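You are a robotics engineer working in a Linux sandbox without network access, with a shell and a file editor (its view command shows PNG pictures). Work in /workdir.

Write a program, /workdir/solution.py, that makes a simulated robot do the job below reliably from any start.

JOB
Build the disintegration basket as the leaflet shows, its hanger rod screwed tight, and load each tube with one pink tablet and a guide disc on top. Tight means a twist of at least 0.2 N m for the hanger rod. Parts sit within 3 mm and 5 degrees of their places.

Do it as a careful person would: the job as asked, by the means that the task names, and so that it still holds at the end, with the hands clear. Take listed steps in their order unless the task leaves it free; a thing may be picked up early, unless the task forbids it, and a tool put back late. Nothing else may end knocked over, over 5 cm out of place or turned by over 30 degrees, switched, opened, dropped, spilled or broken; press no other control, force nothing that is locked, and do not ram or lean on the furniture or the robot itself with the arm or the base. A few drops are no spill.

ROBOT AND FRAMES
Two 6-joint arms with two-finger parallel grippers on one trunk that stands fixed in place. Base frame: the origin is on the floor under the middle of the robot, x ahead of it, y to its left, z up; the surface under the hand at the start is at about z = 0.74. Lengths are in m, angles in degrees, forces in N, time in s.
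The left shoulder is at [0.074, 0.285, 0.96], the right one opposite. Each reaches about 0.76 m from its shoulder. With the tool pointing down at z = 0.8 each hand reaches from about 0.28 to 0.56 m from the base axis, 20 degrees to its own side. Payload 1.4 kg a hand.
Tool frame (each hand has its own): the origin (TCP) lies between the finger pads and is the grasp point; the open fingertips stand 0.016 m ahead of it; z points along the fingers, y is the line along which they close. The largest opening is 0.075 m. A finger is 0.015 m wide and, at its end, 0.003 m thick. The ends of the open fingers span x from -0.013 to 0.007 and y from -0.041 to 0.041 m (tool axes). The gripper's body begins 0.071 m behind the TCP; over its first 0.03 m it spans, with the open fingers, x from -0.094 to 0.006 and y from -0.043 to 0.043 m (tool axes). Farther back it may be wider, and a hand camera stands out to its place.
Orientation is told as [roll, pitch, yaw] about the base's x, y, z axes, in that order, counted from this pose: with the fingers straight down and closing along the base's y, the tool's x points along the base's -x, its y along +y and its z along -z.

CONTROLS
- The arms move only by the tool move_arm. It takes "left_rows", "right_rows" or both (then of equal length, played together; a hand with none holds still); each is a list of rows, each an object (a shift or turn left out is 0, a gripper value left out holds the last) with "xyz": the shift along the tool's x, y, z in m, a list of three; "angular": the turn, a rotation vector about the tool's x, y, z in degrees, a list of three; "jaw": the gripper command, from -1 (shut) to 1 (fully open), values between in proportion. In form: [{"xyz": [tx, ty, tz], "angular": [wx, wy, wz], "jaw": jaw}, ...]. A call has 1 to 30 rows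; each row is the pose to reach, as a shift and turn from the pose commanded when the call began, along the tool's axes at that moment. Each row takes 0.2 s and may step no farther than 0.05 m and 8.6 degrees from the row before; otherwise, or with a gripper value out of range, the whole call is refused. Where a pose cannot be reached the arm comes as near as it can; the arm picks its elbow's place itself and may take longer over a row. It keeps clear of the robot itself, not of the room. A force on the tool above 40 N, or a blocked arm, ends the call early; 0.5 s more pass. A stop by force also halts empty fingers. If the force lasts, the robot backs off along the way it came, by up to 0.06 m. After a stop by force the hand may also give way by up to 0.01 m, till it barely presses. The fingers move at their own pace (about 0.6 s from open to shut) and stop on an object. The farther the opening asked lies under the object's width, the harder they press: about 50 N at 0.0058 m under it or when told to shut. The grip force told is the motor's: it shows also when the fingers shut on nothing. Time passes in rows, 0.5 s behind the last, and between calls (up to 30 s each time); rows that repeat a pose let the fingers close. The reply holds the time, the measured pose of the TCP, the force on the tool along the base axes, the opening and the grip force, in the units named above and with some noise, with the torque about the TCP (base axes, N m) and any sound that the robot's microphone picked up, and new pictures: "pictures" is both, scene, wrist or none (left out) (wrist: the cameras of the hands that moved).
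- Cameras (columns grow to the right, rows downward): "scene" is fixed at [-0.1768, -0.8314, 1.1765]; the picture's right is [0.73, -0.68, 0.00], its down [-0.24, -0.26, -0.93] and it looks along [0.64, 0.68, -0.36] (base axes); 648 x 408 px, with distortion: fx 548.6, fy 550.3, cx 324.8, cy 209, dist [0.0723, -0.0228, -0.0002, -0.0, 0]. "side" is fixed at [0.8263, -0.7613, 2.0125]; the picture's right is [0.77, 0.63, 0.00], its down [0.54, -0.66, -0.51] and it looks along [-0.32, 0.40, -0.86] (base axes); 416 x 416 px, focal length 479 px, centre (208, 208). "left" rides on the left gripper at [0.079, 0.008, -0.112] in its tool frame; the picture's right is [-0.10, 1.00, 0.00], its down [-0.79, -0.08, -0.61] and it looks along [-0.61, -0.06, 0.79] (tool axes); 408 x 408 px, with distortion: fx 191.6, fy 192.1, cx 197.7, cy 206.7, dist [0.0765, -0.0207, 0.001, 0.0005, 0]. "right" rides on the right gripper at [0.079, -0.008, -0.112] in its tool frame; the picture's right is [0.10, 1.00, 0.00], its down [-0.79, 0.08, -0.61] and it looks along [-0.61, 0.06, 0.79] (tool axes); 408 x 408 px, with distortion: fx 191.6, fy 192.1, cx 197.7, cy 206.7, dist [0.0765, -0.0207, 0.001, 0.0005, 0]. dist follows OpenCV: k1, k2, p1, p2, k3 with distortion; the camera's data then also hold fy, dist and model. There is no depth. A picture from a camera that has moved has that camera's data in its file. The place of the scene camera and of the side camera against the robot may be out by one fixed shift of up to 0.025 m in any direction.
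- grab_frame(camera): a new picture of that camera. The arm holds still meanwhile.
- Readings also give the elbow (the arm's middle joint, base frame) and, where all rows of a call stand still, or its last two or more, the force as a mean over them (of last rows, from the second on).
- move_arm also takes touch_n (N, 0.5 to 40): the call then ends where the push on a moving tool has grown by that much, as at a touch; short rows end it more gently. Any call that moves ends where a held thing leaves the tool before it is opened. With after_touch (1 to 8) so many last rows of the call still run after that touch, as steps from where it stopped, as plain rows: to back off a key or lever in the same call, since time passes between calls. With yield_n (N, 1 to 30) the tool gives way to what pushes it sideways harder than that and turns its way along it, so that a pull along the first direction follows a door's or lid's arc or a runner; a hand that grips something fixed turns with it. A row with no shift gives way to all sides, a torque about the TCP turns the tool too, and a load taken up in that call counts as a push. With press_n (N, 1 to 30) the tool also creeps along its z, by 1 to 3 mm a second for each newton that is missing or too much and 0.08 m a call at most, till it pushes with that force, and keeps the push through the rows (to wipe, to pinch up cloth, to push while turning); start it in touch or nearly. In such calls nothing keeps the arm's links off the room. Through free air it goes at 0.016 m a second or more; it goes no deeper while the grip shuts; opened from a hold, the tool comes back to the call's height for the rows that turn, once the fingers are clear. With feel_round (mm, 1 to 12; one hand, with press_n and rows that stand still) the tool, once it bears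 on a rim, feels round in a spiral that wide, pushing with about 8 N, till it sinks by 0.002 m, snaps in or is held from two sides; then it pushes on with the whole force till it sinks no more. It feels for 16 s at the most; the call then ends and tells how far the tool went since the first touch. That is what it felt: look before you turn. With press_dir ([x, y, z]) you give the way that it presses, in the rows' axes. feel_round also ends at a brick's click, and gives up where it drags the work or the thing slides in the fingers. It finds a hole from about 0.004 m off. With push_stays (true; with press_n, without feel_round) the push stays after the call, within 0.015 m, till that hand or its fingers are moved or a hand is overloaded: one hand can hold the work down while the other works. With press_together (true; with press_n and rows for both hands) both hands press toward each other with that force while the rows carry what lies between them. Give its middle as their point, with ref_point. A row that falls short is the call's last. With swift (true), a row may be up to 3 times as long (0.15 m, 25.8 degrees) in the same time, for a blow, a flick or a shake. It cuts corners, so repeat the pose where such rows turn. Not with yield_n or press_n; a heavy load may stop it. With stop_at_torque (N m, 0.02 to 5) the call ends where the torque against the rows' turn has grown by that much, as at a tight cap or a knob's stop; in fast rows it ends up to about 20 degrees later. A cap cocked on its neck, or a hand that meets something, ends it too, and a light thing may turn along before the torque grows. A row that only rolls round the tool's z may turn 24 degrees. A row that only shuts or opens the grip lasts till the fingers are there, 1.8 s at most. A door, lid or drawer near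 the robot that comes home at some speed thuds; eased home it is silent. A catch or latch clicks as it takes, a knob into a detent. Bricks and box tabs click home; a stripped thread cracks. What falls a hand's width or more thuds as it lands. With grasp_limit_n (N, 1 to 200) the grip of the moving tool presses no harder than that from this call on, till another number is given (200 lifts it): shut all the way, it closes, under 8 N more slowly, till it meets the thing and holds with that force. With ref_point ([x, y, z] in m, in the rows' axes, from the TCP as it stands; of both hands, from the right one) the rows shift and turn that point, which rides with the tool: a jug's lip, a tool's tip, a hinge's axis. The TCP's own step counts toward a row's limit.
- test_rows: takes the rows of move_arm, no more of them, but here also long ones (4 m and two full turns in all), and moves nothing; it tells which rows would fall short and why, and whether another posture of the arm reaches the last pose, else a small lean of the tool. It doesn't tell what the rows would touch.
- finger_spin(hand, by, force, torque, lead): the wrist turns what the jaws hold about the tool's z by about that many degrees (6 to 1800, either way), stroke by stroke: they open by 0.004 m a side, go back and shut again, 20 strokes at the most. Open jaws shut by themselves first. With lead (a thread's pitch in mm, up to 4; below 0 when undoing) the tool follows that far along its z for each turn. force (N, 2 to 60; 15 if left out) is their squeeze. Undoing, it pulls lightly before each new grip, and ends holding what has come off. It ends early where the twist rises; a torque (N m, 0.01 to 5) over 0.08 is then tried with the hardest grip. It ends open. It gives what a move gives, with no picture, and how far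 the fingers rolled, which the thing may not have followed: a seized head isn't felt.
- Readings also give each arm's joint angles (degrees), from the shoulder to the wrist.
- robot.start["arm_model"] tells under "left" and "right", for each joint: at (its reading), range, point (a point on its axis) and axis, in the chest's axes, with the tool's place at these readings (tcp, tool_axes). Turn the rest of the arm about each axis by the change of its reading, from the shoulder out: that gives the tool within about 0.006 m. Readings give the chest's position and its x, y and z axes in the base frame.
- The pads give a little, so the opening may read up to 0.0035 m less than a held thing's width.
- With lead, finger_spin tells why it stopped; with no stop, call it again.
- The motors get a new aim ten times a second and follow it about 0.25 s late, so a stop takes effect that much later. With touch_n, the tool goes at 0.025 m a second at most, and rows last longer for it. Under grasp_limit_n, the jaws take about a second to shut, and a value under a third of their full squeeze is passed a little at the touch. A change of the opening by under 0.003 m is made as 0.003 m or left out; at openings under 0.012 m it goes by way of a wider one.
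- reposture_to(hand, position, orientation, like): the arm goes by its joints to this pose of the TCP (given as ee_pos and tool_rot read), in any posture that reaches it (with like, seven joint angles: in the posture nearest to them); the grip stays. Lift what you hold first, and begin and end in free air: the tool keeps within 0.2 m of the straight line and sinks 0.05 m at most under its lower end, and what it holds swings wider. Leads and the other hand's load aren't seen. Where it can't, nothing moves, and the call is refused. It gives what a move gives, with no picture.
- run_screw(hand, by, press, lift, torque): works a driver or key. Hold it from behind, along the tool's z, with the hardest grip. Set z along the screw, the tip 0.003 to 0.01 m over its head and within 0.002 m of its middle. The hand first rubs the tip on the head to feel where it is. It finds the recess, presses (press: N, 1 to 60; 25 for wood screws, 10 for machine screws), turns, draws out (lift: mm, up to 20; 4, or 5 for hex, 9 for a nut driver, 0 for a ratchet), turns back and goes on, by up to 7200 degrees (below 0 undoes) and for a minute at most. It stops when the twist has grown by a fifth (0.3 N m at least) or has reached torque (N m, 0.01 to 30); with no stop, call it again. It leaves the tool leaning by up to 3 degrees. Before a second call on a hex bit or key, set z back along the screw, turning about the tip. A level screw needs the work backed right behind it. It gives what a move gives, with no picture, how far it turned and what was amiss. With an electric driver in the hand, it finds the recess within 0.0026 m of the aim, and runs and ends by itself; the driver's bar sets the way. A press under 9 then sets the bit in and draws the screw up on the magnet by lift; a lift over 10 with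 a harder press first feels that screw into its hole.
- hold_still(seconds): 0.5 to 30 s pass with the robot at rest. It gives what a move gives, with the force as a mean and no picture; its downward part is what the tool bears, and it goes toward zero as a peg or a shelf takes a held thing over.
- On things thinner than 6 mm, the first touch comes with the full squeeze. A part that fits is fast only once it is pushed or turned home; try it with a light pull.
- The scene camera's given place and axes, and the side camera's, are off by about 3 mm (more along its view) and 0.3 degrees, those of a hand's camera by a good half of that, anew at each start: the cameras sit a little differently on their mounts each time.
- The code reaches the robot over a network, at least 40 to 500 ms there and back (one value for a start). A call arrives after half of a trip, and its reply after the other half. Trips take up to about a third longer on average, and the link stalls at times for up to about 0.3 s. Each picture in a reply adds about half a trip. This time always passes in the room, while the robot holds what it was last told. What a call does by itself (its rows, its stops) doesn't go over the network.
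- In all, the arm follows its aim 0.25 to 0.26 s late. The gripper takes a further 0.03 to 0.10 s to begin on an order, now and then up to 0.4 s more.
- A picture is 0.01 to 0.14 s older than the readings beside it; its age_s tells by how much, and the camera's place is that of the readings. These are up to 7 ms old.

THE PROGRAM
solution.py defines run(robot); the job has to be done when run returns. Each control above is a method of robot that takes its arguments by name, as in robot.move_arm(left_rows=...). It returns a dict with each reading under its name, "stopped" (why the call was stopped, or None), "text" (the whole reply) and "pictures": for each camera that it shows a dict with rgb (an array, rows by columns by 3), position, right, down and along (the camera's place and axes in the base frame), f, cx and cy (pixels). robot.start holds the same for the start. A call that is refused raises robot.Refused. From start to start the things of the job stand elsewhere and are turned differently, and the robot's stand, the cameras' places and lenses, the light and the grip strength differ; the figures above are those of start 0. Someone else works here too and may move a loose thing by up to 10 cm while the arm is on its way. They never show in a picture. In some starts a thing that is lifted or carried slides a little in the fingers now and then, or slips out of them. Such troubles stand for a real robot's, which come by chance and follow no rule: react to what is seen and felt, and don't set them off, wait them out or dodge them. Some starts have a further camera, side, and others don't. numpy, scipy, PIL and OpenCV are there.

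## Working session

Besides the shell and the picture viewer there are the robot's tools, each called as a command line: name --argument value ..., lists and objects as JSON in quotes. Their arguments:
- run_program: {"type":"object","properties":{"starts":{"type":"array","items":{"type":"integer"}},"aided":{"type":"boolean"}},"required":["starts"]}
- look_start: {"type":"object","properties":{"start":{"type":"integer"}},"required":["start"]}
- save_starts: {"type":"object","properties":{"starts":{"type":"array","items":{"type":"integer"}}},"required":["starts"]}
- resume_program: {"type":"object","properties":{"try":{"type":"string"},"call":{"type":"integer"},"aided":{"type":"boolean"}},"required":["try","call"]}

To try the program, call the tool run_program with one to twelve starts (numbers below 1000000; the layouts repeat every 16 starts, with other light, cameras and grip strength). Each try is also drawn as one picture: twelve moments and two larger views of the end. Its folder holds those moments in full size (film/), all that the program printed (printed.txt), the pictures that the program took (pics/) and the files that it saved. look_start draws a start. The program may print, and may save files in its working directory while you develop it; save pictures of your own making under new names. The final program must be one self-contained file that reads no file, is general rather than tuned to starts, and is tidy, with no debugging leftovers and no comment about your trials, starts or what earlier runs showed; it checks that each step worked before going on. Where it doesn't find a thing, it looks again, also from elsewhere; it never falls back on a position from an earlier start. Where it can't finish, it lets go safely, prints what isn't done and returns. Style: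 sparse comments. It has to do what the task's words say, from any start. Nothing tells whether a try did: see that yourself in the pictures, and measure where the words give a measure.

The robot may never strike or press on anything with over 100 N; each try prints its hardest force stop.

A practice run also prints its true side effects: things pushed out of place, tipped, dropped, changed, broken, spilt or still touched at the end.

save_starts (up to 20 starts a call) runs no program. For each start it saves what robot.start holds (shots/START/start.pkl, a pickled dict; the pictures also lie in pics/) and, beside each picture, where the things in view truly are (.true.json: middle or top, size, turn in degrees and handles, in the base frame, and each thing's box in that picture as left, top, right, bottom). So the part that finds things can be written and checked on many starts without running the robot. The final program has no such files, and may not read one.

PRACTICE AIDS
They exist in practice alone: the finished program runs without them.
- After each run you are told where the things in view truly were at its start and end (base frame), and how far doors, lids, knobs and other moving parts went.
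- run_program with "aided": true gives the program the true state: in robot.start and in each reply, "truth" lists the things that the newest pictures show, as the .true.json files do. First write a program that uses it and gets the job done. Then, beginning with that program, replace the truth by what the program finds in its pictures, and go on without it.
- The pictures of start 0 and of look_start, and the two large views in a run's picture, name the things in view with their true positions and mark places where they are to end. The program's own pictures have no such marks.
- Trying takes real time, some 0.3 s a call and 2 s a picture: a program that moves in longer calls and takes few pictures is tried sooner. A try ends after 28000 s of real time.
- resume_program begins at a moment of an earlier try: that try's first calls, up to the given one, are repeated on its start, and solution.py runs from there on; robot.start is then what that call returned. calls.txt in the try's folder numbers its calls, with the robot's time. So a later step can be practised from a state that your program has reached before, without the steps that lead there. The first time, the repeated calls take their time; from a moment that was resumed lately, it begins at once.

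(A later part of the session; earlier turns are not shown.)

```bash
cd /workdir && cat src/p2_view.py src/p4_calib.py
```

```text
# ---------------------------------------------------------------- pictures

def sample(image, uv, mode=cv2.INTER_LINEAR):
    uv = np.asarray(uv, np.float32)
    flat = uv.reshape(-1, uv.shape[-2], 2)
    values = cv2.remap(image, flat, None, mode, borderMode=cv2.BORDER_REPLICATE)
    return values.reshape(uv.shape[:-1] + image.shape[2:])


def is_teal(rgb):
    r, g, b = np.moveaxis(cv2.blur(rgb, (3, 3)), -1, 0)
    return (r < 0.6 * g) & (g > 0.52 * b) & (g < 1.05 * b) & (b > 0.2 * np.median(b))


def is_blue(colour):
    return (colour[..., 2] > 1.45 * colour[..., 1]) & (colour[..., 2] > 0.8)


class View:
    """One picture of a hand camera. Its pose follows the arm's calibration."""

    def __init__(self, arm, picture):
        self.arm, self.opening = arm, arm.opening
        self.rgb = picture['rgb'].astype(np.float32)
        self.focal = np.array([picture['f'], picture.get('fy', picture['f'])])
        self.centre = np.array([picture['cx'], picture['cy']])
        self.dist = np.array(picture.get('dist', np.zeros(5)), float)
        given = at(picture['position'])
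        given[:3, :3] = Rotation.from_matrix(np.transpose([picture[k] for k in ('right', 'down', 'along')])).as_matrix()
        self.reading = inverse(at(-arm.told_root) @ given @ inv(CAMERA_MOUNT[arm.side]))
        self.reading[0] -= arm.slack
        self.update()
        self.open_sky = self.not_hidden_by_hand()

    @cached_property
    def colour(self):
        """The picture with the bench top as (1, 1, 1)."""
        some = cv2.blur(self.rgb, (3, 3))[20:260:3, ::3][self.open_sky[20:260:3, ::3] > 0] + 0.01
        relative = some / self.arm.bench_colour
        hue = np.ptp(relative, axis=1) / relative.mean(1)
        return self.rgb / np.median(some[hue <= max(0.15, np.quantile(hue, 0.2))], 0)

    @cached_property
    def grey(self):
        return self.colour.mean(2)

    @property
    def relief(self):
        """The same, for edges that may be bright on either side."""
        return self.grey

    @cached_property
    def green(self):
        """The tint of the glass: on grey it looks green, on the blue rack pale. NaN where it cannot be told."""
        colour = cv2.GaussianBlur(self.colour, (0, 0), 0.8)
        green = colour @ np.float32([-0.5, 1, -0.5])
        blue = cv2.morphologyEx(is_blue(colour).astype(np.uint8), cv2.MORPH_CLOSE, np.ones((25, 25), np.uint8))
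        unclear = cv2.dilate(blue | is_teal(self.colour), np.ones((7, 7), np.uint8)) > 0
        level = np.clip(128 + 400 * np.where(unclear, 0, green), 0, 255).astype(np.uint8)
        green = np.where(unclear, np.nan, green - (cv2.medianBlur(level, 91) - np.float32(127.5)) / 400)
        rack = cv2.erode(blue, np.ones((5, 5), np.uint8)) > 0
        if rack.any():
            pale = colour[rack, 0] / (colour[rack, 2] + 0.01)
            green[rack] = 0.3 * (pale - np.median(pale))
        return green

    @cached_property
    def pink(self):
        return self.colour @ np.float32([1, -1, 0])

    def update(self):
        self.tool = self.arm.pose(self.arm.to_true(self.reading))
        self.pose = self.tool @ self.arm.mount
        self.eye = self.pose[:3, 3]

    def image_of(self, local):
        x, y = np.moveaxis(local[..., :2] / np.maximum(local[..., 2:], 0.3 * norm(local)[..., None]), -1, 0)
        k1, k2, p1, p2 = self.dist[:4]
        r = x * x + y * y
        gain = 1 + k1 * np.minimum(r, 2.5) + k2 * np.minimum(r, 2.5) ** 2
        return np.stack([x * gain + 2 * p1 * x * y + p2 * (r + 2 * x * x),
                         y * gain + p1 * (r + 2 * y * y) + 2 * p2 * x * y], -1) * self.focal + self.centre

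    def pixel(self, points):
        return self.image_of((points - self.eye) @ self.pose[:3, :3])

    def ray(self, uv):
        K = np.array([[self.focal[0], 0, self.centre[0]], [0, self.focal[1], self.centre[1]], [0, 0, 1]])
        flat = cv2.undistortPoints(np.array(uv, float).reshape(-1, 1, 2), K, self.dist)[:, 0]
        return unit(np.c_[flat, np.ones(len(flat))] @ self.pose[:3, :3].T).reshape(np.shape(uv)[:-1] + (3,))

    def at_height(self, uv, z):
        d = self.ray(uv)
        return self.eye + d * ((z - self.eye[2]) / np.minimum(d[..., 2], -0.02))[..., None]

    def not_hidden_by_hand(self):
        mask = np.zeros(self.rgb.shape[:2], np.uint8)
        mask[2:-2, 2:-2] = 1
        finger = FINGER + [0, self.opening / 2, 0]
        body = np.transpose(grid((-0.094, 0.008), (-0.052, 0.052), (-0.058, -0.15)))
        parts = [finger[(finger[:, 2] >= low) & (finger[:, 2] <= high)] * [1, side, 1]
                 for side in (-1, 1) for low, high in ((-0.017, 1), (-1, -0.015))]
        for part in parts + [body]:
            uv = self.image_of(carry(inv(self.arm.mount), part))
            cv2.fillConvexPoly(mask, cv2.convexHull(uv.round().astype(np.int32)), 0)
        return cv2.erode(mask, np.ones((5, 5), np.uint8))

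    def shows(self, points):
        return sample(self.open_sky, self.pixel(np.atleast_2d(points)), cv2.INTER_NEAREST) > 0

    def plan(self, image, xs, ys, z):
        """The picture laid onto a level plane, and where that plane is in view."""
        uv = self.pixel(np.stack(np.broadcast_arrays(xs[:, None], ys[None, :], z), -1))
        return sample(image, uv), sample(self.open_sky, uv, cv2.INTER_NEAREST) > 0


# ---------------------------------------------------------------- fitting outlines to pictures

FAINTEST = {'grey': 0.025, 'relief': 0.035, 'green': 0.012, 'pink': 0.05}


def circle(centre, radius, count, eye):
    """Points, tangents and outward normals of a level circle, and which points face the eye."""
    a = (np.arange(count) + 0.5) * 2 * np.pi / count
    out = np.c_[np.cos(a), np.sin(a), 0 * a]
    points = np.asarray(centre) + radius * out
    return points, np.cross([0, 0, 1.], out), out, ((eye - points) * out).sum(1) > 0


def outline(*pieces):
    """Joins pieces (points, tangents, directions to the darker side, which of them to keep)."""
    return [np.concatenate([piece[k][piece[3]] for piece in pieces]) for k in range(3)]


def behind_post(points, eye, centre, radius, low, high):
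    """Which points an upright cylinder hides from the eye."""
    heights = np.linspace(low, high, 8)[:, None]
    t = np.clip((heights - points[:, 2]) / (eye[2] - points[:, 2]), 0, 1)[..., None]
    crossing = points + t * (eye - points)
    return ((norm(crossing[..., :2] - centre[:2]) < radius) & (t[..., 0] > 0)).any(0)


def find_edges(view, channel, T, points, tangents, darker, reach):
    """Searches across each point of an outline for a step in a channel, or a bright line if it has no dark side."""
    image = getattr(view, channel)
    uv, along, across = (view.pixel(carry(T, points + 1e-4 * d)) for d in (0, tangents, darker))
    along = unit(along - uv + 1e-12)
    normal = along[:, ::-1] * [-1, 1]
    normal *= np.where(((across - uv) * normal).sum(1) < 0, -1, 1)[:, None]
    steps = np.arange(-reach - 2, reach + 2.01, 0.5)
    line = uv[:, None] + normal[:, None] * steps[:, None]
    profile = sum(sample(image, line + k * along[:, None], cv2.INTER_CUBIC) for k in (-0.8, 0, 0.8)) / 3
    known = ~np.isnan(profile[:, len(steps) // 2])
    ridge = profile[:, 4:-4] - (profile[:, :-8] + profile[:, 8:]) / 2
    response = np.where(norm(darker)[:, None] > 0, profile[:, 3:-5] - profile[:, 5:-3], ridge / 2)
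    response = np.nan_to_num(abs(response) if channel == 'relief' else response)
    before, here, after = response[:, :-2], response[:, 1:-1], response[:, 2:]
    steps = steps[5:-5]
    peaks = np.where((here >= before) & (here > after), here, 0)
    best = np.arange(len(uv)), (peaks * np.exp(-0.5 * (steps / reach) ** 2)).argmax(1)
    offset = steps[best[1]] + (before - after)[best] / (4 * np.minimum((before - 2 * here + after)[best], -1e-6))
    seen = known & (sample(view.open_sky, uv, cv2.INTER_NEAREST) > 0)
    found = seen & (peaks[best] > FAINTEST[channel])
    return SimpleNamespace(view=view, points=points[found], uv=(uv + normal * offset[:, None])[found], normal=normal[found],
                           is_step=(norm(darker[found]) > 0) & (channel != 'relief'), sought=seen.sum())


class Fit:
    """The pose of an outline that best matches some pictures, held near a guess by slack (in its own axes)."""

    GLOW = 0.3  # pixels by which bright faces may look larger than they are

    def __init__(self, views, shape, guess, slack, reaches=(4, 3, 2, 1.5)):
        slack = np.diag(slack) if np.ndim(slack) == 1 else slack
        x = np.zeros(7)
        probes = np.vstack([np.zeros(6), np.eye(6) * 1e-5])
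        for reach in reaches:
            T = guess @ twist(slack @ x[:6])
            edges = [find_edges(view, channel, T, *lines, reach) for view in views
                     for channel, lines in shape(carry(inv(T), view.eye[None])[0]).items()]
            glow = self.GLOW * np.concatenate([e.is_step for e in edges])
            for _ in range(3):
                T = guess @ twist(slack @ x[:6] + probes)
                errors = np.hstack([((e.view.pixel(carry(T, e.points)) - e.uv) * e.normal).sum(-1) for e in edges])
                miss = errors[0] + glow * x[6]
                slope = np.vstack([slack.T @ (errors[1:] - errors[0]) * 1e5, glow])
                weighted = slope / (1 + (miss / (0.25 * reach)) ** 2) / 0.6 ** 2
                information = weighted @ slope.T + np.eye(7)
                x -= np.linalg.solve(information, weighted @ miss + x)
        self.pose = guess @ twist(slack @ x[:6])
        self.place = self.pose[:3, 3]
        self.spread = slack @ inv(information)[:6, :6] @ slack.T
        self.edges, self.miss = edges, miss  #D
        self.count = int((abs(miss) < 0.7).sum())
        self.quality = self.count / max(sum(e.sought for e in edges), 1)


def slack(across, up, tilt, spin):
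    return [across * MM, across * MM, up * MM, tilt * DEG, tilt * DEG, spin * DEG]


def slack_about(frame, amounts):
    """Slack along and about the axes of a frame that is given in the fitted thing's own."""
    return untwist(frame @ twist(np.diag(amounts) * 1e-3) @ inv(frame)).T * 1e3


def hole_rims(eye, near_radius, far_radius, far_drop, holes=HOLES):
    for centre in holes:
        points, tangents, out, near = circle(centre, near_radius, 24, eye)
        points[~near] = centre + far_radius * out[~near] - [0, 0, far_drop]
        yield points, tangents, -out, np.ones(24, bool)


def base_shape(eye, open_holes=HOLES):
    """The lower plate on its stand, about the middle of the plate's top."""
    points, tangents, out, near = circle((0, 0, 0), PLATE_R, 72, eye)
    points[near, 2] = -6.4 * MM
    pieces = [(points, tangents, out, np.ones(72, bool)), *hole_rims(eye, 13.95 * MM, 13.4 * MM, 1 * MM, open_holes)]
    for x, y in itertools.product((-63 * MM, 63 * MM), repeat=2):
        pieces.append(circle((x, y, -14.7 * MM), 4 * MM, 10, eye)[:3] + (np.ones(10, bool),))
    return {'grey': outline(*pieces)}


def lid_shape(eye):
    """The top plate, about the middle of its flat top."""
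    pieces = [circle((0, 0, 0), PLATE_R, 72, eye)[:3] + (np.ones(72, bool),)]
    pieces += hole_rims(eye, 11.7 * MM, 10.7 * MM, 1.5 * MM)
    seen = [~behind_post(piece[0], eye, np.zeros(3), HUB_R + MM, 0, HUB_HEIGHT) for piece in pieces]
    return {'grey': outline(*[piece[:3] + (keep,) for piece, keep in zip(pieces, seen)])}


def cylinder_pieces(eye, radius, low, high, count):
    """The silhouette of a cylinder along z."""
    for z, end_in_view in ((low, eye[2] < low), (high, eye[2] > high)):
        points, tangents, out, near = circle((0, 0, z), radius, count, eye)
        yield points, tangents, unit(out + [0, 0, 1 if z == high else -1]), near != end_in_view
    zs = np.linspace(low, high, int(count * (high - low) / (2 * np.pi * radius)) + 3)[1:-1]
    for side in (-1, 1):
        angle = bearing(eye) + side * np.arccos(min(radius / norm(eye[:2]), 1))
        out = np.tile([np.cos(angle), np.sin(angle), 0], (len(zs), 1))
        yield radius * out + np.outer(zs, [0, 0, 1]), 0 * out + [0, 0, 1], out, np.full(len(zs), norm(eye[:2]) > 1.3 * radius)


def box_shape(size):
    """The silhouette of a dark box."""
    def shape(eye):
        half, pieces = np.array(size) / 2, []
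        for axis, a, b in itertools.product(range(3), (-1, 1), (-1, 1)):
            i, j = (axis + 1) % 3, (axis + 2) % 3
            points = np.zeros((min(int(size[axis] / 0.005), 16), 3))
            points[:, axis] = np.linspace(-0.88, 0.88, len(points)) * half[axis]
            points[:, i], points[:, j] = a * half[i], b * half[j]
            inward = 0 * points - a * np.eye(3)[i] - b * np.eye(3)[j]
            on_outline = (a * eye[i] > half[i]) != (b * eye[j] > half[j])
            pieces.append((points, 0 * points + np.eye(3)[axis], inward, np.full(len(points), on_outline)))
        return {'grey': outline(*pieces)}
    return shape


def rim_shape(eye, heights=(TUBE_LEN / 2,)):
    """The bright cut end of a tube."""
    rings = [circle((0, 0, z), 12 * MM, 24, eye) for z in heights]
    return {'grey': outline(*[(points, tangents, 0 * out, np.ones(24, bool)) for points, tangents, out, _ in rings])}


def tube_shape(eye):
    return {'green': outline(*cylinder_pieces(eye, TUBE_R, -TUBE_LEN / 2, TUBE_LEN / 2, 16)),
            **rim_shape(eye, (-TUBE_LEN / 2, TUBE_LEN / 2))}


def tablet_shape(eye):
    return {'pink': outline(*cylinder_pieces(eye, TABLET_R, -TABLET_THICK / 2, TABLET_THICK / 2, 20))}


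def rod_shape(eye):
    shaft = list(cylinder_pieces(eye, ROD_R, -ROD_LEN, -KNOB_R * eye[2] / norm(eye[:2]) - 2 * MM, 24))
    return {'relief': outline(*cylinder_pieces(eye, KNOB_R, 0, KNOB_HEIGHT, 28), shaft[0], *shaft[2:])}


def disc_shape(eye):
    return {'grey': outline(circle((0, 0, DISC_THICK / 2), DISC_R, 28, eye)[:3] + (np.ones(28, bool),))}


def match_bores(view, guess, slack):
    """The pose of a disc, from the five dark bores in its top, and how clearly they show."""
    lines = np.ones((1, 7)), np.ones((5, 1)), np.eye(5), np.eye(5)[::-1]
    light = np.minimum.reduce([cv2.morphologyEx(view.grey, cv2.MORPH_CLOSE, np.uint8(line)) for line in lines])
    spots = cv2.GaussianBlur(1 - view.grey / (light + 0.01), (0, 0), 0.6)
    random = np.random.default_rng(0)
    x, spins = random.normal(size=(30000, 6)), random.uniform(0, np.pi / 2, 30000)
    for spread in (0.25, 0.15, 0.08, 0.04, 0.02, 0):
        poses = guess @ twist(x @ slack.T) @ rot(Z, spins)
        darkness = np.maximum(sample(spots, view.pixel(carry(poses, BORES)), cv2.INTER_CUBIC), 0)
        best = np.argsort(0.001 * norm(x) ** 2 - np.sqrt(darkness).mean(1))[:300]
        pose, clearness = poses[best[0]], np.sort(darkness[best[0]])[1]
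        x = np.repeat(x[best], 15, 0) + spread * random.normal(size=(4500, 6))
        spins = np.repeat(spins[best], 15) + 0.4 * spread * random.normal(size=4500)
    return pose, clearness


# ---------------------------------------------------------------- the stand and the arms' calibration

def match_plate(image, cell, hole_radius, scale=1.):
    """Best match of a white plate with six holes in a plan view: score, row, column and turn."""
    half = int(0.058 * scale / cell)
    x, y = np.mgrid[-half:half + 1, -half:half + 1] * cell / scale
    best = (-1, 0, 0, 0)
    for turn in np.arange(-30, 30, 6) * DEG:
        template = np.hypot(x, y) < PLATE_R
        for hole in carry(rot(Z, turn), HOLES):
            template &= np.hypot(x - hole[0], y - hole[1]) > hole_radius
        scores = cv2.matchTemplate(image, template.astype(np.float32), cv2.TM_CCOEFF_NORMED)
        _, score, _, (column, row) = cv2.minMaxLoc(scores)
        best = max(best, (score, row + half, column + half, turn))
    return best


def spot_base(view):
    """Finds the lower plate on its teal stand in a picture whose pose may be several degrees out."""
    teal = is_teal(view.rgb) & (view.open_sky > 0)
    count, _, stats, centres = cv2.connectedComponentsWithStats(teal.astype(np.uint8))
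    if count < 2 or stats[1:, 4].max() < 200:
        return None
    middle = view.at_height(centres[1 + stats[1:, 4].argmax()], PLATE_Z - 0.01)
    steps = np.arange(-0.12, 0.12, 0.002)
    image = view.plan(view.rgb[..., 0], middle[0] + steps, middle[1] + steps, PLATE_Z)[0]
    (score, row, column, turn), scale = max((match_plate(image, 0.002, 13.5 * MM, s), s) for s in (0.84, 0.92, 1, 1.09, 1.19))
    if score < 0.55:
        return None
    place = view.eye + ([middle[0] + steps[row], middle[1] + steps[column], PLATE_Z] - view.eye) / scale
    rough = Fit([view], base_shape, at(place) @ rot(Z, turn), slack(20, 20, 5, 5), (4, 3, 2))
    fits = [Fit([view], base_shape, rough.pose @ rot(Z, k * 60 * DEG), slack(20, 20, 8, 8), (2, 1.5)) for k in (-1, 0, 1)]
    best = max(fits, key=lambda fit: fit.count)
    return best if best.quality > 0.6 and best.count > 110 else None


class Calibration:
    """The errors of both arms and the pose of the base, from sightings of the base."""

    # per arm: pose of the root, joint offsets, pose of the camera on its mount
    PRIOR = np.r_[slack(8, 3, 0.5, 0.01), np.array([0.6, 0.5, 0.5, 2.5, 1.5, 3]) * DEG, slack(1.5, 1.5, 0.2, 0.2)]
    WOBBLE = np.diag(slack(0.3, 0.3, 0.08, 0.08)) ** 2

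    def __init__(self, arms):
        self.arms, self.sightings = arms, []
        self.x = None

    @staticmethod
    def base_pose(x):
        return shift(x[0], x[1], PLATE_Z) @ rot(Z, x[2])

    @property
    def base(self):
        return self.base_pose(self.x)

    def add(self, view, fit):
        turn = bearing(fit.pose[:3, 0])
        if self.x is None:
            self.x = np.r_[fit.place[:2], wrap(turn, np.pi), np.zeros(36)]
        seen, spread = inv(view.pose) @ fit.pose, fit.spread
        if abs(wrap(turn - self.x[2])) > np.pi / 2:
            half_turn = np.array([-1, -1, 1] * 2)
            seen, spread = seen @ rot(Z, np.pi), spread * np.outer(half_turn, half_turn)
        self.sightings.append((self.arms.index(view.arm), view.reading, seen, inv(np.linalg.cholesky(spread + self.WOBBLE))))

    def errors(self, x):
        e = x[3:].reshape(2, 18) * self.PRIOR
        roots = at([arm.told_root for arm in self.arms]) @ twist(e[:, :6])
        return roots, e[:, 6:12], np.array([CAMERA_MOUNT[arm.side] for arm in self.arms]) @ twist(e[:, 12:])

    def solve(self):
        which, readings, seen, whiten = map(np.array, zip(*self.sightings))

        def misses(x):
            roots, offsets, mounts = self.errors(x)
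            cameras = roots[which] @ forward(readings + sag(readings) + offsets[which]) @ mounts[which]
            miss = np.einsum('nij,nj->ni', whiten, untwist(inv(cameras @ seen) @ self.base_pose(x)))
            return np.r_[(miss / (1 + (norm(miss)[:, None] / 5) ** 2) ** 0.3).ravel(), x[3:]]

        result = least_squares(misses, self.x, x_scale=[0.005, 0.005, 0.01] + [1] * 36, max_nfev=60)
        self.x, self.misses = result.x, result.fun[:6 * len(which)].reshape(-1, 6)
        for arm, *errors in zip(self.arms, *self.errors(self.x)):
            arm.root, arm.offset, arm.mount = errors
```

```bash
cd /workdir && cat src/p5_find.py; cat off.py s.sh t36.py t28.py sub.py; ls runs | tail -20
```

```text
# ---------------------------------------------------------------- finding things

def balance_colours(views, base):
    """Takes the colour of the bench round the stand as each camera's grey."""
    u, v = grid(np.arange(-0.1, 0.12, 0.01), np.arange(-0.4, 0.4, 0.01))
    points = carry(base, np.c_[u, v, 0 * u + TABLE - PLATE_Z])
    for arm in {view.arm for view in views}:
        own = [view for view in views if view.arm is arm]
        colours = np.vstack([sample(view.rgb, view.pixel(points))[view.shows(points)] for view in own])
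        dull = np.ptp(colours, axis=1) < 0.35 * colours.max(1)
        arm.bench_colour = np.median(colours[dull], 0)
    for view in views:
        for channel in ('colour', 'grey', 'green', 'pink'):
            vars(view).pop(channel, None)


def ring_of(inner, outer, cell):
    half = int(outer / cell)
    radius = np.hypot(*np.mgrid[-half:half + 1, -half:half + 1]) * cell
    return ((radius >= inner) & (radius <= outer)).astype(np.float32)


class Plan:
    """Plan views of a part of the bench, fused from several pictures."""

    CELL = 2 * MM

    def __init__(self, views, frame, near, far, half_width):
        self.views, self.frame = views, frame @ shift(near, -half_width, -frame[2, 3])
        self.shape = int((far - near) / self.CELL), int(2 * half_width / self.CELL)
        self.middle, self.pixels = frame[:3, 3], {}

    def point(self, row, column, z):
        return (self.frame @ shift(row * self.CELL, column * self.CELL, z))[..., :3, 3]

    def cell(self, points):
        return carry(inv(self.frame), np.atleast_2d(points))[..., :2] / self.CELL

    def fuse(self, channel, z):
        """The median of the pictures at a height, of a channel or a function of the view; NaN where none shows it."""
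        if z not in self.pixels:
            cells = np.dstack([*np.indices(self.shape) * self.CELL, np.full(self.shape, z)])
            points = carry(self.frame, cells).astype(np.float32)
            self.pixels[z] = []
            for view in self.views:
                uv = view.pixel(points).astype(np.float32)
                shown = (sample(view.open_sky, uv, cv2.INTER_NEAREST) > 0) & (norm(points - view.eye) < 0.66)
                self.pixels[z].append((uv, shown))
        images = [channel(view) if callable(channel) else getattr(view, channel) for view in self.views]
        stack = np.array([np.where(shown, sample(image, uv), np.nan) for image, (uv, shown) in zip(images, self.pixels[z])])
        stack.sort(0)
        count = (~np.isnan(stack)).sum(0, keepdims=True)
        return sum(np.take_along_axis(stack, k, 0)[0] for k in (np.maximum(count - 1, 0) // 2, count // 2)) / 2

    def peaks(self, score, least, apart):
        score = np.nan_to_num(score, nan=-9)
        rows, columns = np.nonzero((score == ndimage.maximum_filter(score, int(2 * apart / self.CELL) + 1)) & (score > least))
        return sorted(zip(score[rows, columns], rows, columns), reverse=True)

    def rectangles(self, image, length, width, turns, most=1, band=0.012):
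        """Poses on the bench where a rectangle stands out most above its border."""
        half = int((np.hypot(length, width) / 2 + band) / self.CELL)
        u, v = np.mgrid[-half:half + 1, -half:half + 1] * self.CELL
        scores = []
        for turn in turns:
            along, across = u * np.cos(turn) + v * np.sin(turn), v * np.cos(turn) - u * np.sin(turn)
            out = np.maximum(abs(along) - length / 2, abs(across) - width / 2)
            inside, border = (out < 0) & (out > -2 * band), (out > 0) & (out < band)
            scores.append(cv2.filter2D(image, -1, np.float32(inside / inside.sum() - border / border.sum())))
        scores = np.array(scores)
        return [at(self.point(row, column, TABLE)) @ rot(Z, bearing(self.frame[:3, 0]) + turns[scores[:, row, column].argmax()])
                for _, row, column in self.peaks(scores.max(0), 0.03, 0.03)[:most]]

    def patches(self, mask, least):
        """Rectangles (pose, length, width) round the parts of a mask that are wider than least, the largest first."""
        mask = cv2.morphologyEx(mask.astype(np.uint8), cv2.MORPH_OPEN, ring_of(0, least / 2, self.CELL).astype(np.uint8))
        contours = cv2.findContours(mask, cv2.RETR_EXTERNAL, cv2.CHAIN_APPROX_NONE)[0]
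        for contour in sorted(contours, key=cv2.contourArea, reverse=True):
            (row, column), size, turn = cv2.minAreaRect(contour[..., ::-1].copy())
            yield (at(self.point(row, column, TABLE)) @ rot(Z, bearing(self.frame[:3, 0]) + turn * DEG),
                   *(np.array(size) + 1) * self.CELL)

    def mean_over(self, image, inner, outer):
        """The mean over a ring round each cell."""
        ring = ring_of(inner, outer, self.CELL)
        return cv2.filter2D(image, -1, ring / ring.sum())


def lying(place, direction):
    return at(place) @ rot(Z, direction) @ rot(Y, np.pi / 2)


def best_views(views, place, most=6):
    return sorted((view for view in views if view.shows(place)[0]), key=lambda view: norm(view.eye - place))[:most]


def distinct(fits, least, apart):
    """The good fits, best first, without those that repeat a better one."""
    kept = []
    for fit in sorted(fits, key=lambda fit: -fit.quality):
        if fit.quality > least and all(norm((fit.place - other.place)[:2]) > apart for other in kept):
            kept.append(fit)
    return kept


def find_tubes(plan):
    layers = [np.nan_to_num(plan.fuse('green', TABLE + z)) for z in (0.013, 0.04, 0.066)]
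    upright = np.minimum.reduce([plan.mean_over(layer, 0, 9 * MM) for layer in layers])
    top = np.nan_to_num(plan.fuse('grey', TABLE + TUBE_LEN), nan=1)
    rim = plan.mean_over(top, 10.5 * MM, 13.5 * MM) - np.maximum(plan.mean_over(top, 5 * MM, 8 * MM), plan.mean_over(top, 16 * MM, 19 * MM))
    peaks = plan.peaks(upright, 0.018, 0.015)[:20] + plan.peaks(rim * (upright > 0.02), 0.04, 0.015)[:10]
    guesses = [(at(plan.point(row, column, TABLE + TUBE_LEN / 2 + 2 * MM)), slack(15, 4, 0.5, 0.01)) for _, row, column in peaks]
    low = plan.mean_over(layers[0], 0, 7 * MM)
    turns = np.arange(0, 180, 10) * DEG

    def moved(along, across, turn):
        row, column = carry(rot(Z, turn), np.array([[along, across, 0]]))[0, :2] / plan.CELL
        return cv2.warpAffine(low, np.array([[1, 0, -column], [0, 1, -row]]), low.shape[::-1])

    flat = np.array([np.minimum.reduce([moved(along, 0, turn) for along in (-0.029, -0.01, 0.01, 0.029)])
                     - sum(np.maximum(moved(0, across, turn), 0) for across in (-0.024, 0.024)) / 2 for turn in turns])
    for _, row, column in plan.peaks(flat.max(0), 0.018, 0.02)[:12]:
        direction = bearing(plan.frame[:3, 0]) + turns[flat[:, row, column].argmax()]
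        guesses.append((lying(plan.point(row, column, TABLE + TUBE_R), direction), np.array([2, 10, 10, 140, 30, 0.1]) * MM))
    fits = [Fit(best_views(plan.views, guess[:3, 3]), tube_shape, guess, room, (6, 4, 3, 2, 1.5))
            for guess, room in guesses if best_views(plan.views, guess[:3, 3])]
    return distinct(fits, 0.2, 0.024)


def find_tablets(plan):
    pink = np.fmax.reduce([plan.fuse('pink', TABLE + z) for z in (0.004, 0.011, 0.018)])
    pink = np.nan_to_num(pink)
    score = plan.mean_over(pink, 0, 4 * MM) - plan.mean_over(np.maximum(pink, 0), 14 * MM, 18 * MM)
    fits = []
    for _, row, column in plan.peaks(score, 0.1, 0.008)[:20]:
        place = plan.point(row, column, TABLE + 0.006)
        if best_views(plan.views, place):
            fits.append(Fit(best_views(plan.views, place), tablet_shape, at(place), slack(10, 6, 1, 0.01), (5, 3, 2, 1.5)))
    return distinct(fits, 0.2, 0.008)


def find_discs(plan):
    fits = []
    for z in (TABLE + 0.0235, TABLE + DISC_THICK):
        grey = np.nan_to_num(plan.fuse('grey', z), nan=1)
        brightest = cv2.dilate(plan.mean_over(grey, 0, 3 * MM), ring_of(20 * MM, 23 * MM, plan.CELL).astype(np.uint8))
        for _, row, column in plan.peaks(plan.mean_over(grey, 0, 9 * MM) - brightest, 0.15, 0.012)[:14]:
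            place = plan.point(row, column, z - DISC_THICK / 2)
            if best_views(plan.views, place):
                fits.append(Fit(best_views(plan.views, place), disc_shape, at(place), slack(6, 1.5, 0.5, 0.01), (3, 2, 1.5)))
    return distinct(fits, 0.2, 0.018)


def find_lid(plan):
    fits = []
    grey = np.nan_to_num(plan.fuse('grey', TABLE + LID_THICK), nan=1)
    for _ in range(3):
        _, row, column, turn = match_plate(grey, plan.CELL, 11 * MM)
        guess = at(plan.point(row, column, TABLE + LID_THICK)) @ rot(Z, bearing(plan.frame[:3, 0]) + turn)
        grey = cv2.circle(grey.copy(), (column, row), int(PLATE_R / plan.CELL), 1., -1)
        if best_views(plan.views, guess[:3, 3]):
            fits.append(Fit(best_views(plan.views, guess[:3, 3]), lid_shape, guess, slack(6, 2, 1, 6)))
    return distinct(fits, 0.2, 0.05)


def find_disc_rack(plan, discs):
    """The dark rack under the row of discs."""
    dark = -np.clip(np.nan_to_num(plan.fuse('grey', TABLE + 0.004), nan=1), 0.5, 1.05)
    guesses = plan.rectangles(dark, *DISC_RACK[:2], np.arange(0, 180, 3) * DEG, 3)
    if len(discs) > 1:
        a, b = max(itertools.combinations(discs, 2), key=lambda pair: norm(pair[0] - pair[1]))
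        guesses += [at([*(a + b)[:2] / 2, TABLE]) @ rot(Z, bearing(a - b)) @ shift(y=side * RAIL_OFFSET) for side in (-1, 1)]
    fits = [Fit(best_views(plan.views, guess[:3, 3]), box_shape(DISC_RACK), guess @ shift(z=DISC_RACK[2] / 2), slack(4, 1, 0.1, 3), (3, 2, 1.5))
            for guess in guesses if best_views(plan.views, guess[:3, 3])]
    best = max(fits, key=lambda fit: fit.quality + 0.1 * sum(norm(disc - fit.place) < 0.13 for disc in discs), default=None)
    return best and at([*best.place[:2], TABLE]) @ rot(Z, bearing(best.pose[:3, 0]))


def find_leaflet_foot(plan):
    """The middle of the leaflet's lower edge, with x pointing behind it."""
    grey = np.clip(np.nan_to_num(plan.fuse('grey', TABLE + 0.003), nan=1), 0.9, 1.5)
    grey[:int(plan.cell(plan.middle)[0, 0] + 0.06 / plan.CELL)] = 1
    u, v = np.mgrid[-110:111, -110:111] * plan.CELL
    best = (0, 0, 0, 0)
    for turn in np.arange(-30, 30.1, 1.5) * DEG:
        behind, along = u * np.cos(turn) + v * np.sin(turn), v * np.cos(turn) - u * np.sin(turn)
        step = np.sign(behind) * (abs(behind) < 0.012) * (abs(along) < 0.21)
        _, score, _, (column, row) = cv2.minMaxLoc(cv2.filter2D(grey, -1, np.float32(step / abs(step).sum())))
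        best = max(best, (score, row, column, turn))
    return at(plan.point(best[1], best[2], TABLE)) @ rot(Z, bearing(plan.frame[:3, 0]) + best[3]) if best[0] > 0.06 else None


def find_holder(plan):
    top = np.nan_to_num(plan.fuse('grey', TABLE + HOLDER[2]), nan=1)
    foot = np.nan_to_num(plan.fuse('grey', TABLE + 0.004), nan=1)
    grey = np.clip(np.maximum(top, foot), 0.5, 1.1)
    block = plan.mean_over(grey, 0.05, 0.065) - plan.mean_over(grey, 0, 0.026)
    hole = np.minimum(plan.mean_over(top, 0.011, 0.02), 0.85) - plan.mean_over(top, 0, 0.005)
    fits = []
    for _, row, column in plan.peaks(np.minimum(hole, 0.4 * block) + 0.2 * hole, 0.02, 0.015)[:8]:
        guess = at(plan.point(row, column, TABLE + HOLDER[2] / 2))
        views = best_views(plan.views, guess[:3, 3], 5)
        fits += [Fit(views, box_shape(HOLDER), guess @ rot(Z, turn), slack(4, 1, 0.1, 10), (3, 2, 1.5))
                 for turn in np.arange(0, 90, 15) * DEG if views]
    return distinct(fits, 0.2, 0.05)
import glob,sys,os,json
exec(''.join(open(f).read() for f in sorted(glob.glob('/workdir/src/p[0-9]*.py'))+['/workdir/src/dev.py']));print=_print
def load(run):
    d=_pickle.load(open(glob.glob(f'/workdir/runs/{run}/log.pkl')[-1],'rb'));L=d['log']
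    class R: start=L[0][2]
    arms=[Arm(R,s) for s in('left','right')];V=[]
    for i,(name,kw,rep) in enumerate(L):
        for a in arms:
            if a.side+'_width' in rep: a.take(rep)
            if i and a.side in (rep.get('pictures') or {}):
                v=View(a,rep['pictures'][a.side]);v.tag=kw.get('tag');v.i=i;v.rep=rep;V.append(v)
    return arms,V,d
def truth(d):
    T={}
    for name,kw,rep in d['log']:
        for t in rep.get('truth',[]): T[(t['name'],tuple(np.round(t['centre'],2)))]=t
    return list(T.values())
def save(f,im): cv2.imwrite(f,np.clip(im,0,255).astype(np.uint8)[...,::-1] if im.ndim==3 else np.clip(im,0,255).astype(np.uint8))
def tile(ims,cols):
    ims=list(ims)+[ims[0]*0]*(-len(ims)%cols)
    return np.vstack([np.hstack(ims[k:k+cols]) for k in range(0,len(ims),cols)])
def calibrated(run):
    arms,V,d=load(run);C=Calibration(arms)
    for v in V:
        f=spot_base(v)
        if f:C.add(v,f)
    C.solve()
    for v in V:v.update()
    return arms,V,d,C
def lay(k):
    """calibrated survey of layout k; truth in my frame"""
    run=f'00[67]_start{k+16}';arms,V,d=load(run);c=_pickle.load(open('/workdir/v/cal16.pkl','rb'))[k];C=Calibration(arms);C.x=c['x']
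    for arm,*e in zip(arms,*C.errors(C.x)): arm.root,arm.offset,arm.mount=e
    for v in V:v.update()
    g=inv(_pickle.load(open('/workdir/v/gauge.pkl','rb'))[run])
    T=[dict(t,p=carry(g,np.array([t['centre']]))[0]) for t in c['truth']]
    return arms,V,C,T
_lay=lay
def lay(k):
    arms,V,C,T=_lay(k)
    balance_colours(V,C.base)
    return arms,V,C,T
def state(run,call=None):
    fs=glob.glob(f'/workdir/runs/{run}*/st*.pkl');f=max(fs,key=lambda f:int(f.split('/st')[-1][:-4])) if call is None else [f for f in fs if f.endswith(f'/st{call}.pkl')][-1]
    class R: start={}
    return undump(open(f,'rb').read(),R)
def replay(run):
    """job at the end, and the views of the run with its calibration"""
    job=state(run);d=_pickle.load(open(glob.glob(f'/workdir/runs/{run}*/log.pkl')[-1],'rb'));V=[]
    for i,(name,kw,rep) in enumerate(d['log']):
        for a in job.arms:
            if a.side+'_width' in rep: a.take(rep)
            rows=kw.get(a.side+'_rows')
            if rows and kw.get('pictures'): a.slack=0.
            if i and a.side in (rep.get('pictures') or {}):
                v=View(a,rep['pictures'][a.side]);v.tag=kw.get('tag');v.i=i+d.get('first',0);v.rep=rep;V.append(v)
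    return job,V,d
def crop(v,p,size=(96,96),S=5,gain=1.3,fits=()):
    u=v.pixel(np.array(p)[None])[0].round();w,h=size
    im=cv2.resize(cv2.getRectSubPix(v.rgb,size,(float(u[0])+.5,float(u[1])+.5)),None,fx=S,fy=S,interpolation=cv2.INTER_CUBIC)*gain
    for (shape,T),c in zip(fits,[(255,0,0),(255,255,0),(0,255,0),(255,0,255)]):
        for pts in shape(carry(inv(T),v.eye[None])[0]).values():
            for q in (v.pixel(carry(T,pts[0]))-u+[w/2-1,h/2-1]+.5)*S: cv2.circle(im,tuple(q.round().astype(int).tolist()),1,c,-1)
    cv2.putText(im,f'{getattr(v,"i","")} {getattr(v,"tag","")}',(3,14),0,.5,(255,255,0),1)
    return im
def surveyed(run):
    """job with the first stock-taking's views"""
    job,V,d=replay(run)
    n=min(int(f.split('/st')[-1][:-4]) for f in glob.glob(f'/workdir/runs/{run}*/st*.pkl'))
    return state(run,n),[v for v in V if v.i<=n],d
#!/bin/bash
# s.sh run [pattern]: short log
grep -E "${2:-^[A-Z][A-Z]|^[a-z]}" runs/$1/dbg.txt | grep -v "^DUMP" | cut -c1-${3:-170}
import sys
exec(open('off.py').read())
# t36 run from to name: truth per call, compact
d=_pickle.load(open(glob.glob(f'/workdir/runs/{sys.argv[1]}*/log.pkl')[-1],'rb'));last=None
for i,(n,kw,rep) in enumerate(d['log']):
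    c=i+d['first']
    if not int(sys.argv[2])<=c<=int(sys.argv[3]): continue
    s=' '.join(f"{t['name'].split()[-1]}({t['centre'][0]*1e3:.0f},{t['centre'][1]*1e3:.0f},{t['centre'][2]*1e3:.0f};{t.get('tilt')})" for t in rep.get('truth',[]) if any(k in t['name'] for k in sys.argv[4:]))
    side='left' if 'left_rows' in kw else 'right'
    if s!=last: print(c,kw.get('tag'),np.array(rep.get(side+'_ee_pos',[0]))*1e3,s);last=s
import sys
exec(open('off.py').read())
# t28 run from to [size S cols]: crops round the finger tips
job,V,d=replay(sys.argv[1]);a,b=int(sys.argv[2]),int(sys.argv[3])
n=int(sys.argv[4]) if len(sys.argv)>4 else 100
S=int(sys.argv[5]) if len(sys.argv)>5 else 3
ims=[crop(v,(v.tool@shift(0.012,0,0.016))[:3,3],(n,n),S) for v in V if a<=v.i<=b]
save('v/a.png',tile(ims,min(len(ims),1280//(n*S))))
def sub(f,a,b):
    f=f if '/' in f else __import__('glob').glob(f'/workdir/src/{f}*.py')[0]
    s=open(f).read();assert s.count(a)>=1,(f,a);open(f,'w').write(s.replace(a,b))
def between(f,a,b,new):
    f=f if '/' in f else __import__('glob').glob(f'/workdir/src/{f}*.py')[0]
    s=open(f).read();i=s.index(a);j=s.index(b,i) if b else len(s);open(f,'w').write(s[:i]+new+s[j:])
011_start33
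012_start33
013_start33
014_start33
015_start33
016_start33
017_start33
018_start33
019_start33
020_start33
021_start33
022_start33
023_start33
024_start33
025_start33
026_start33
027_start32
027_start34
027_start35
027_start40
```

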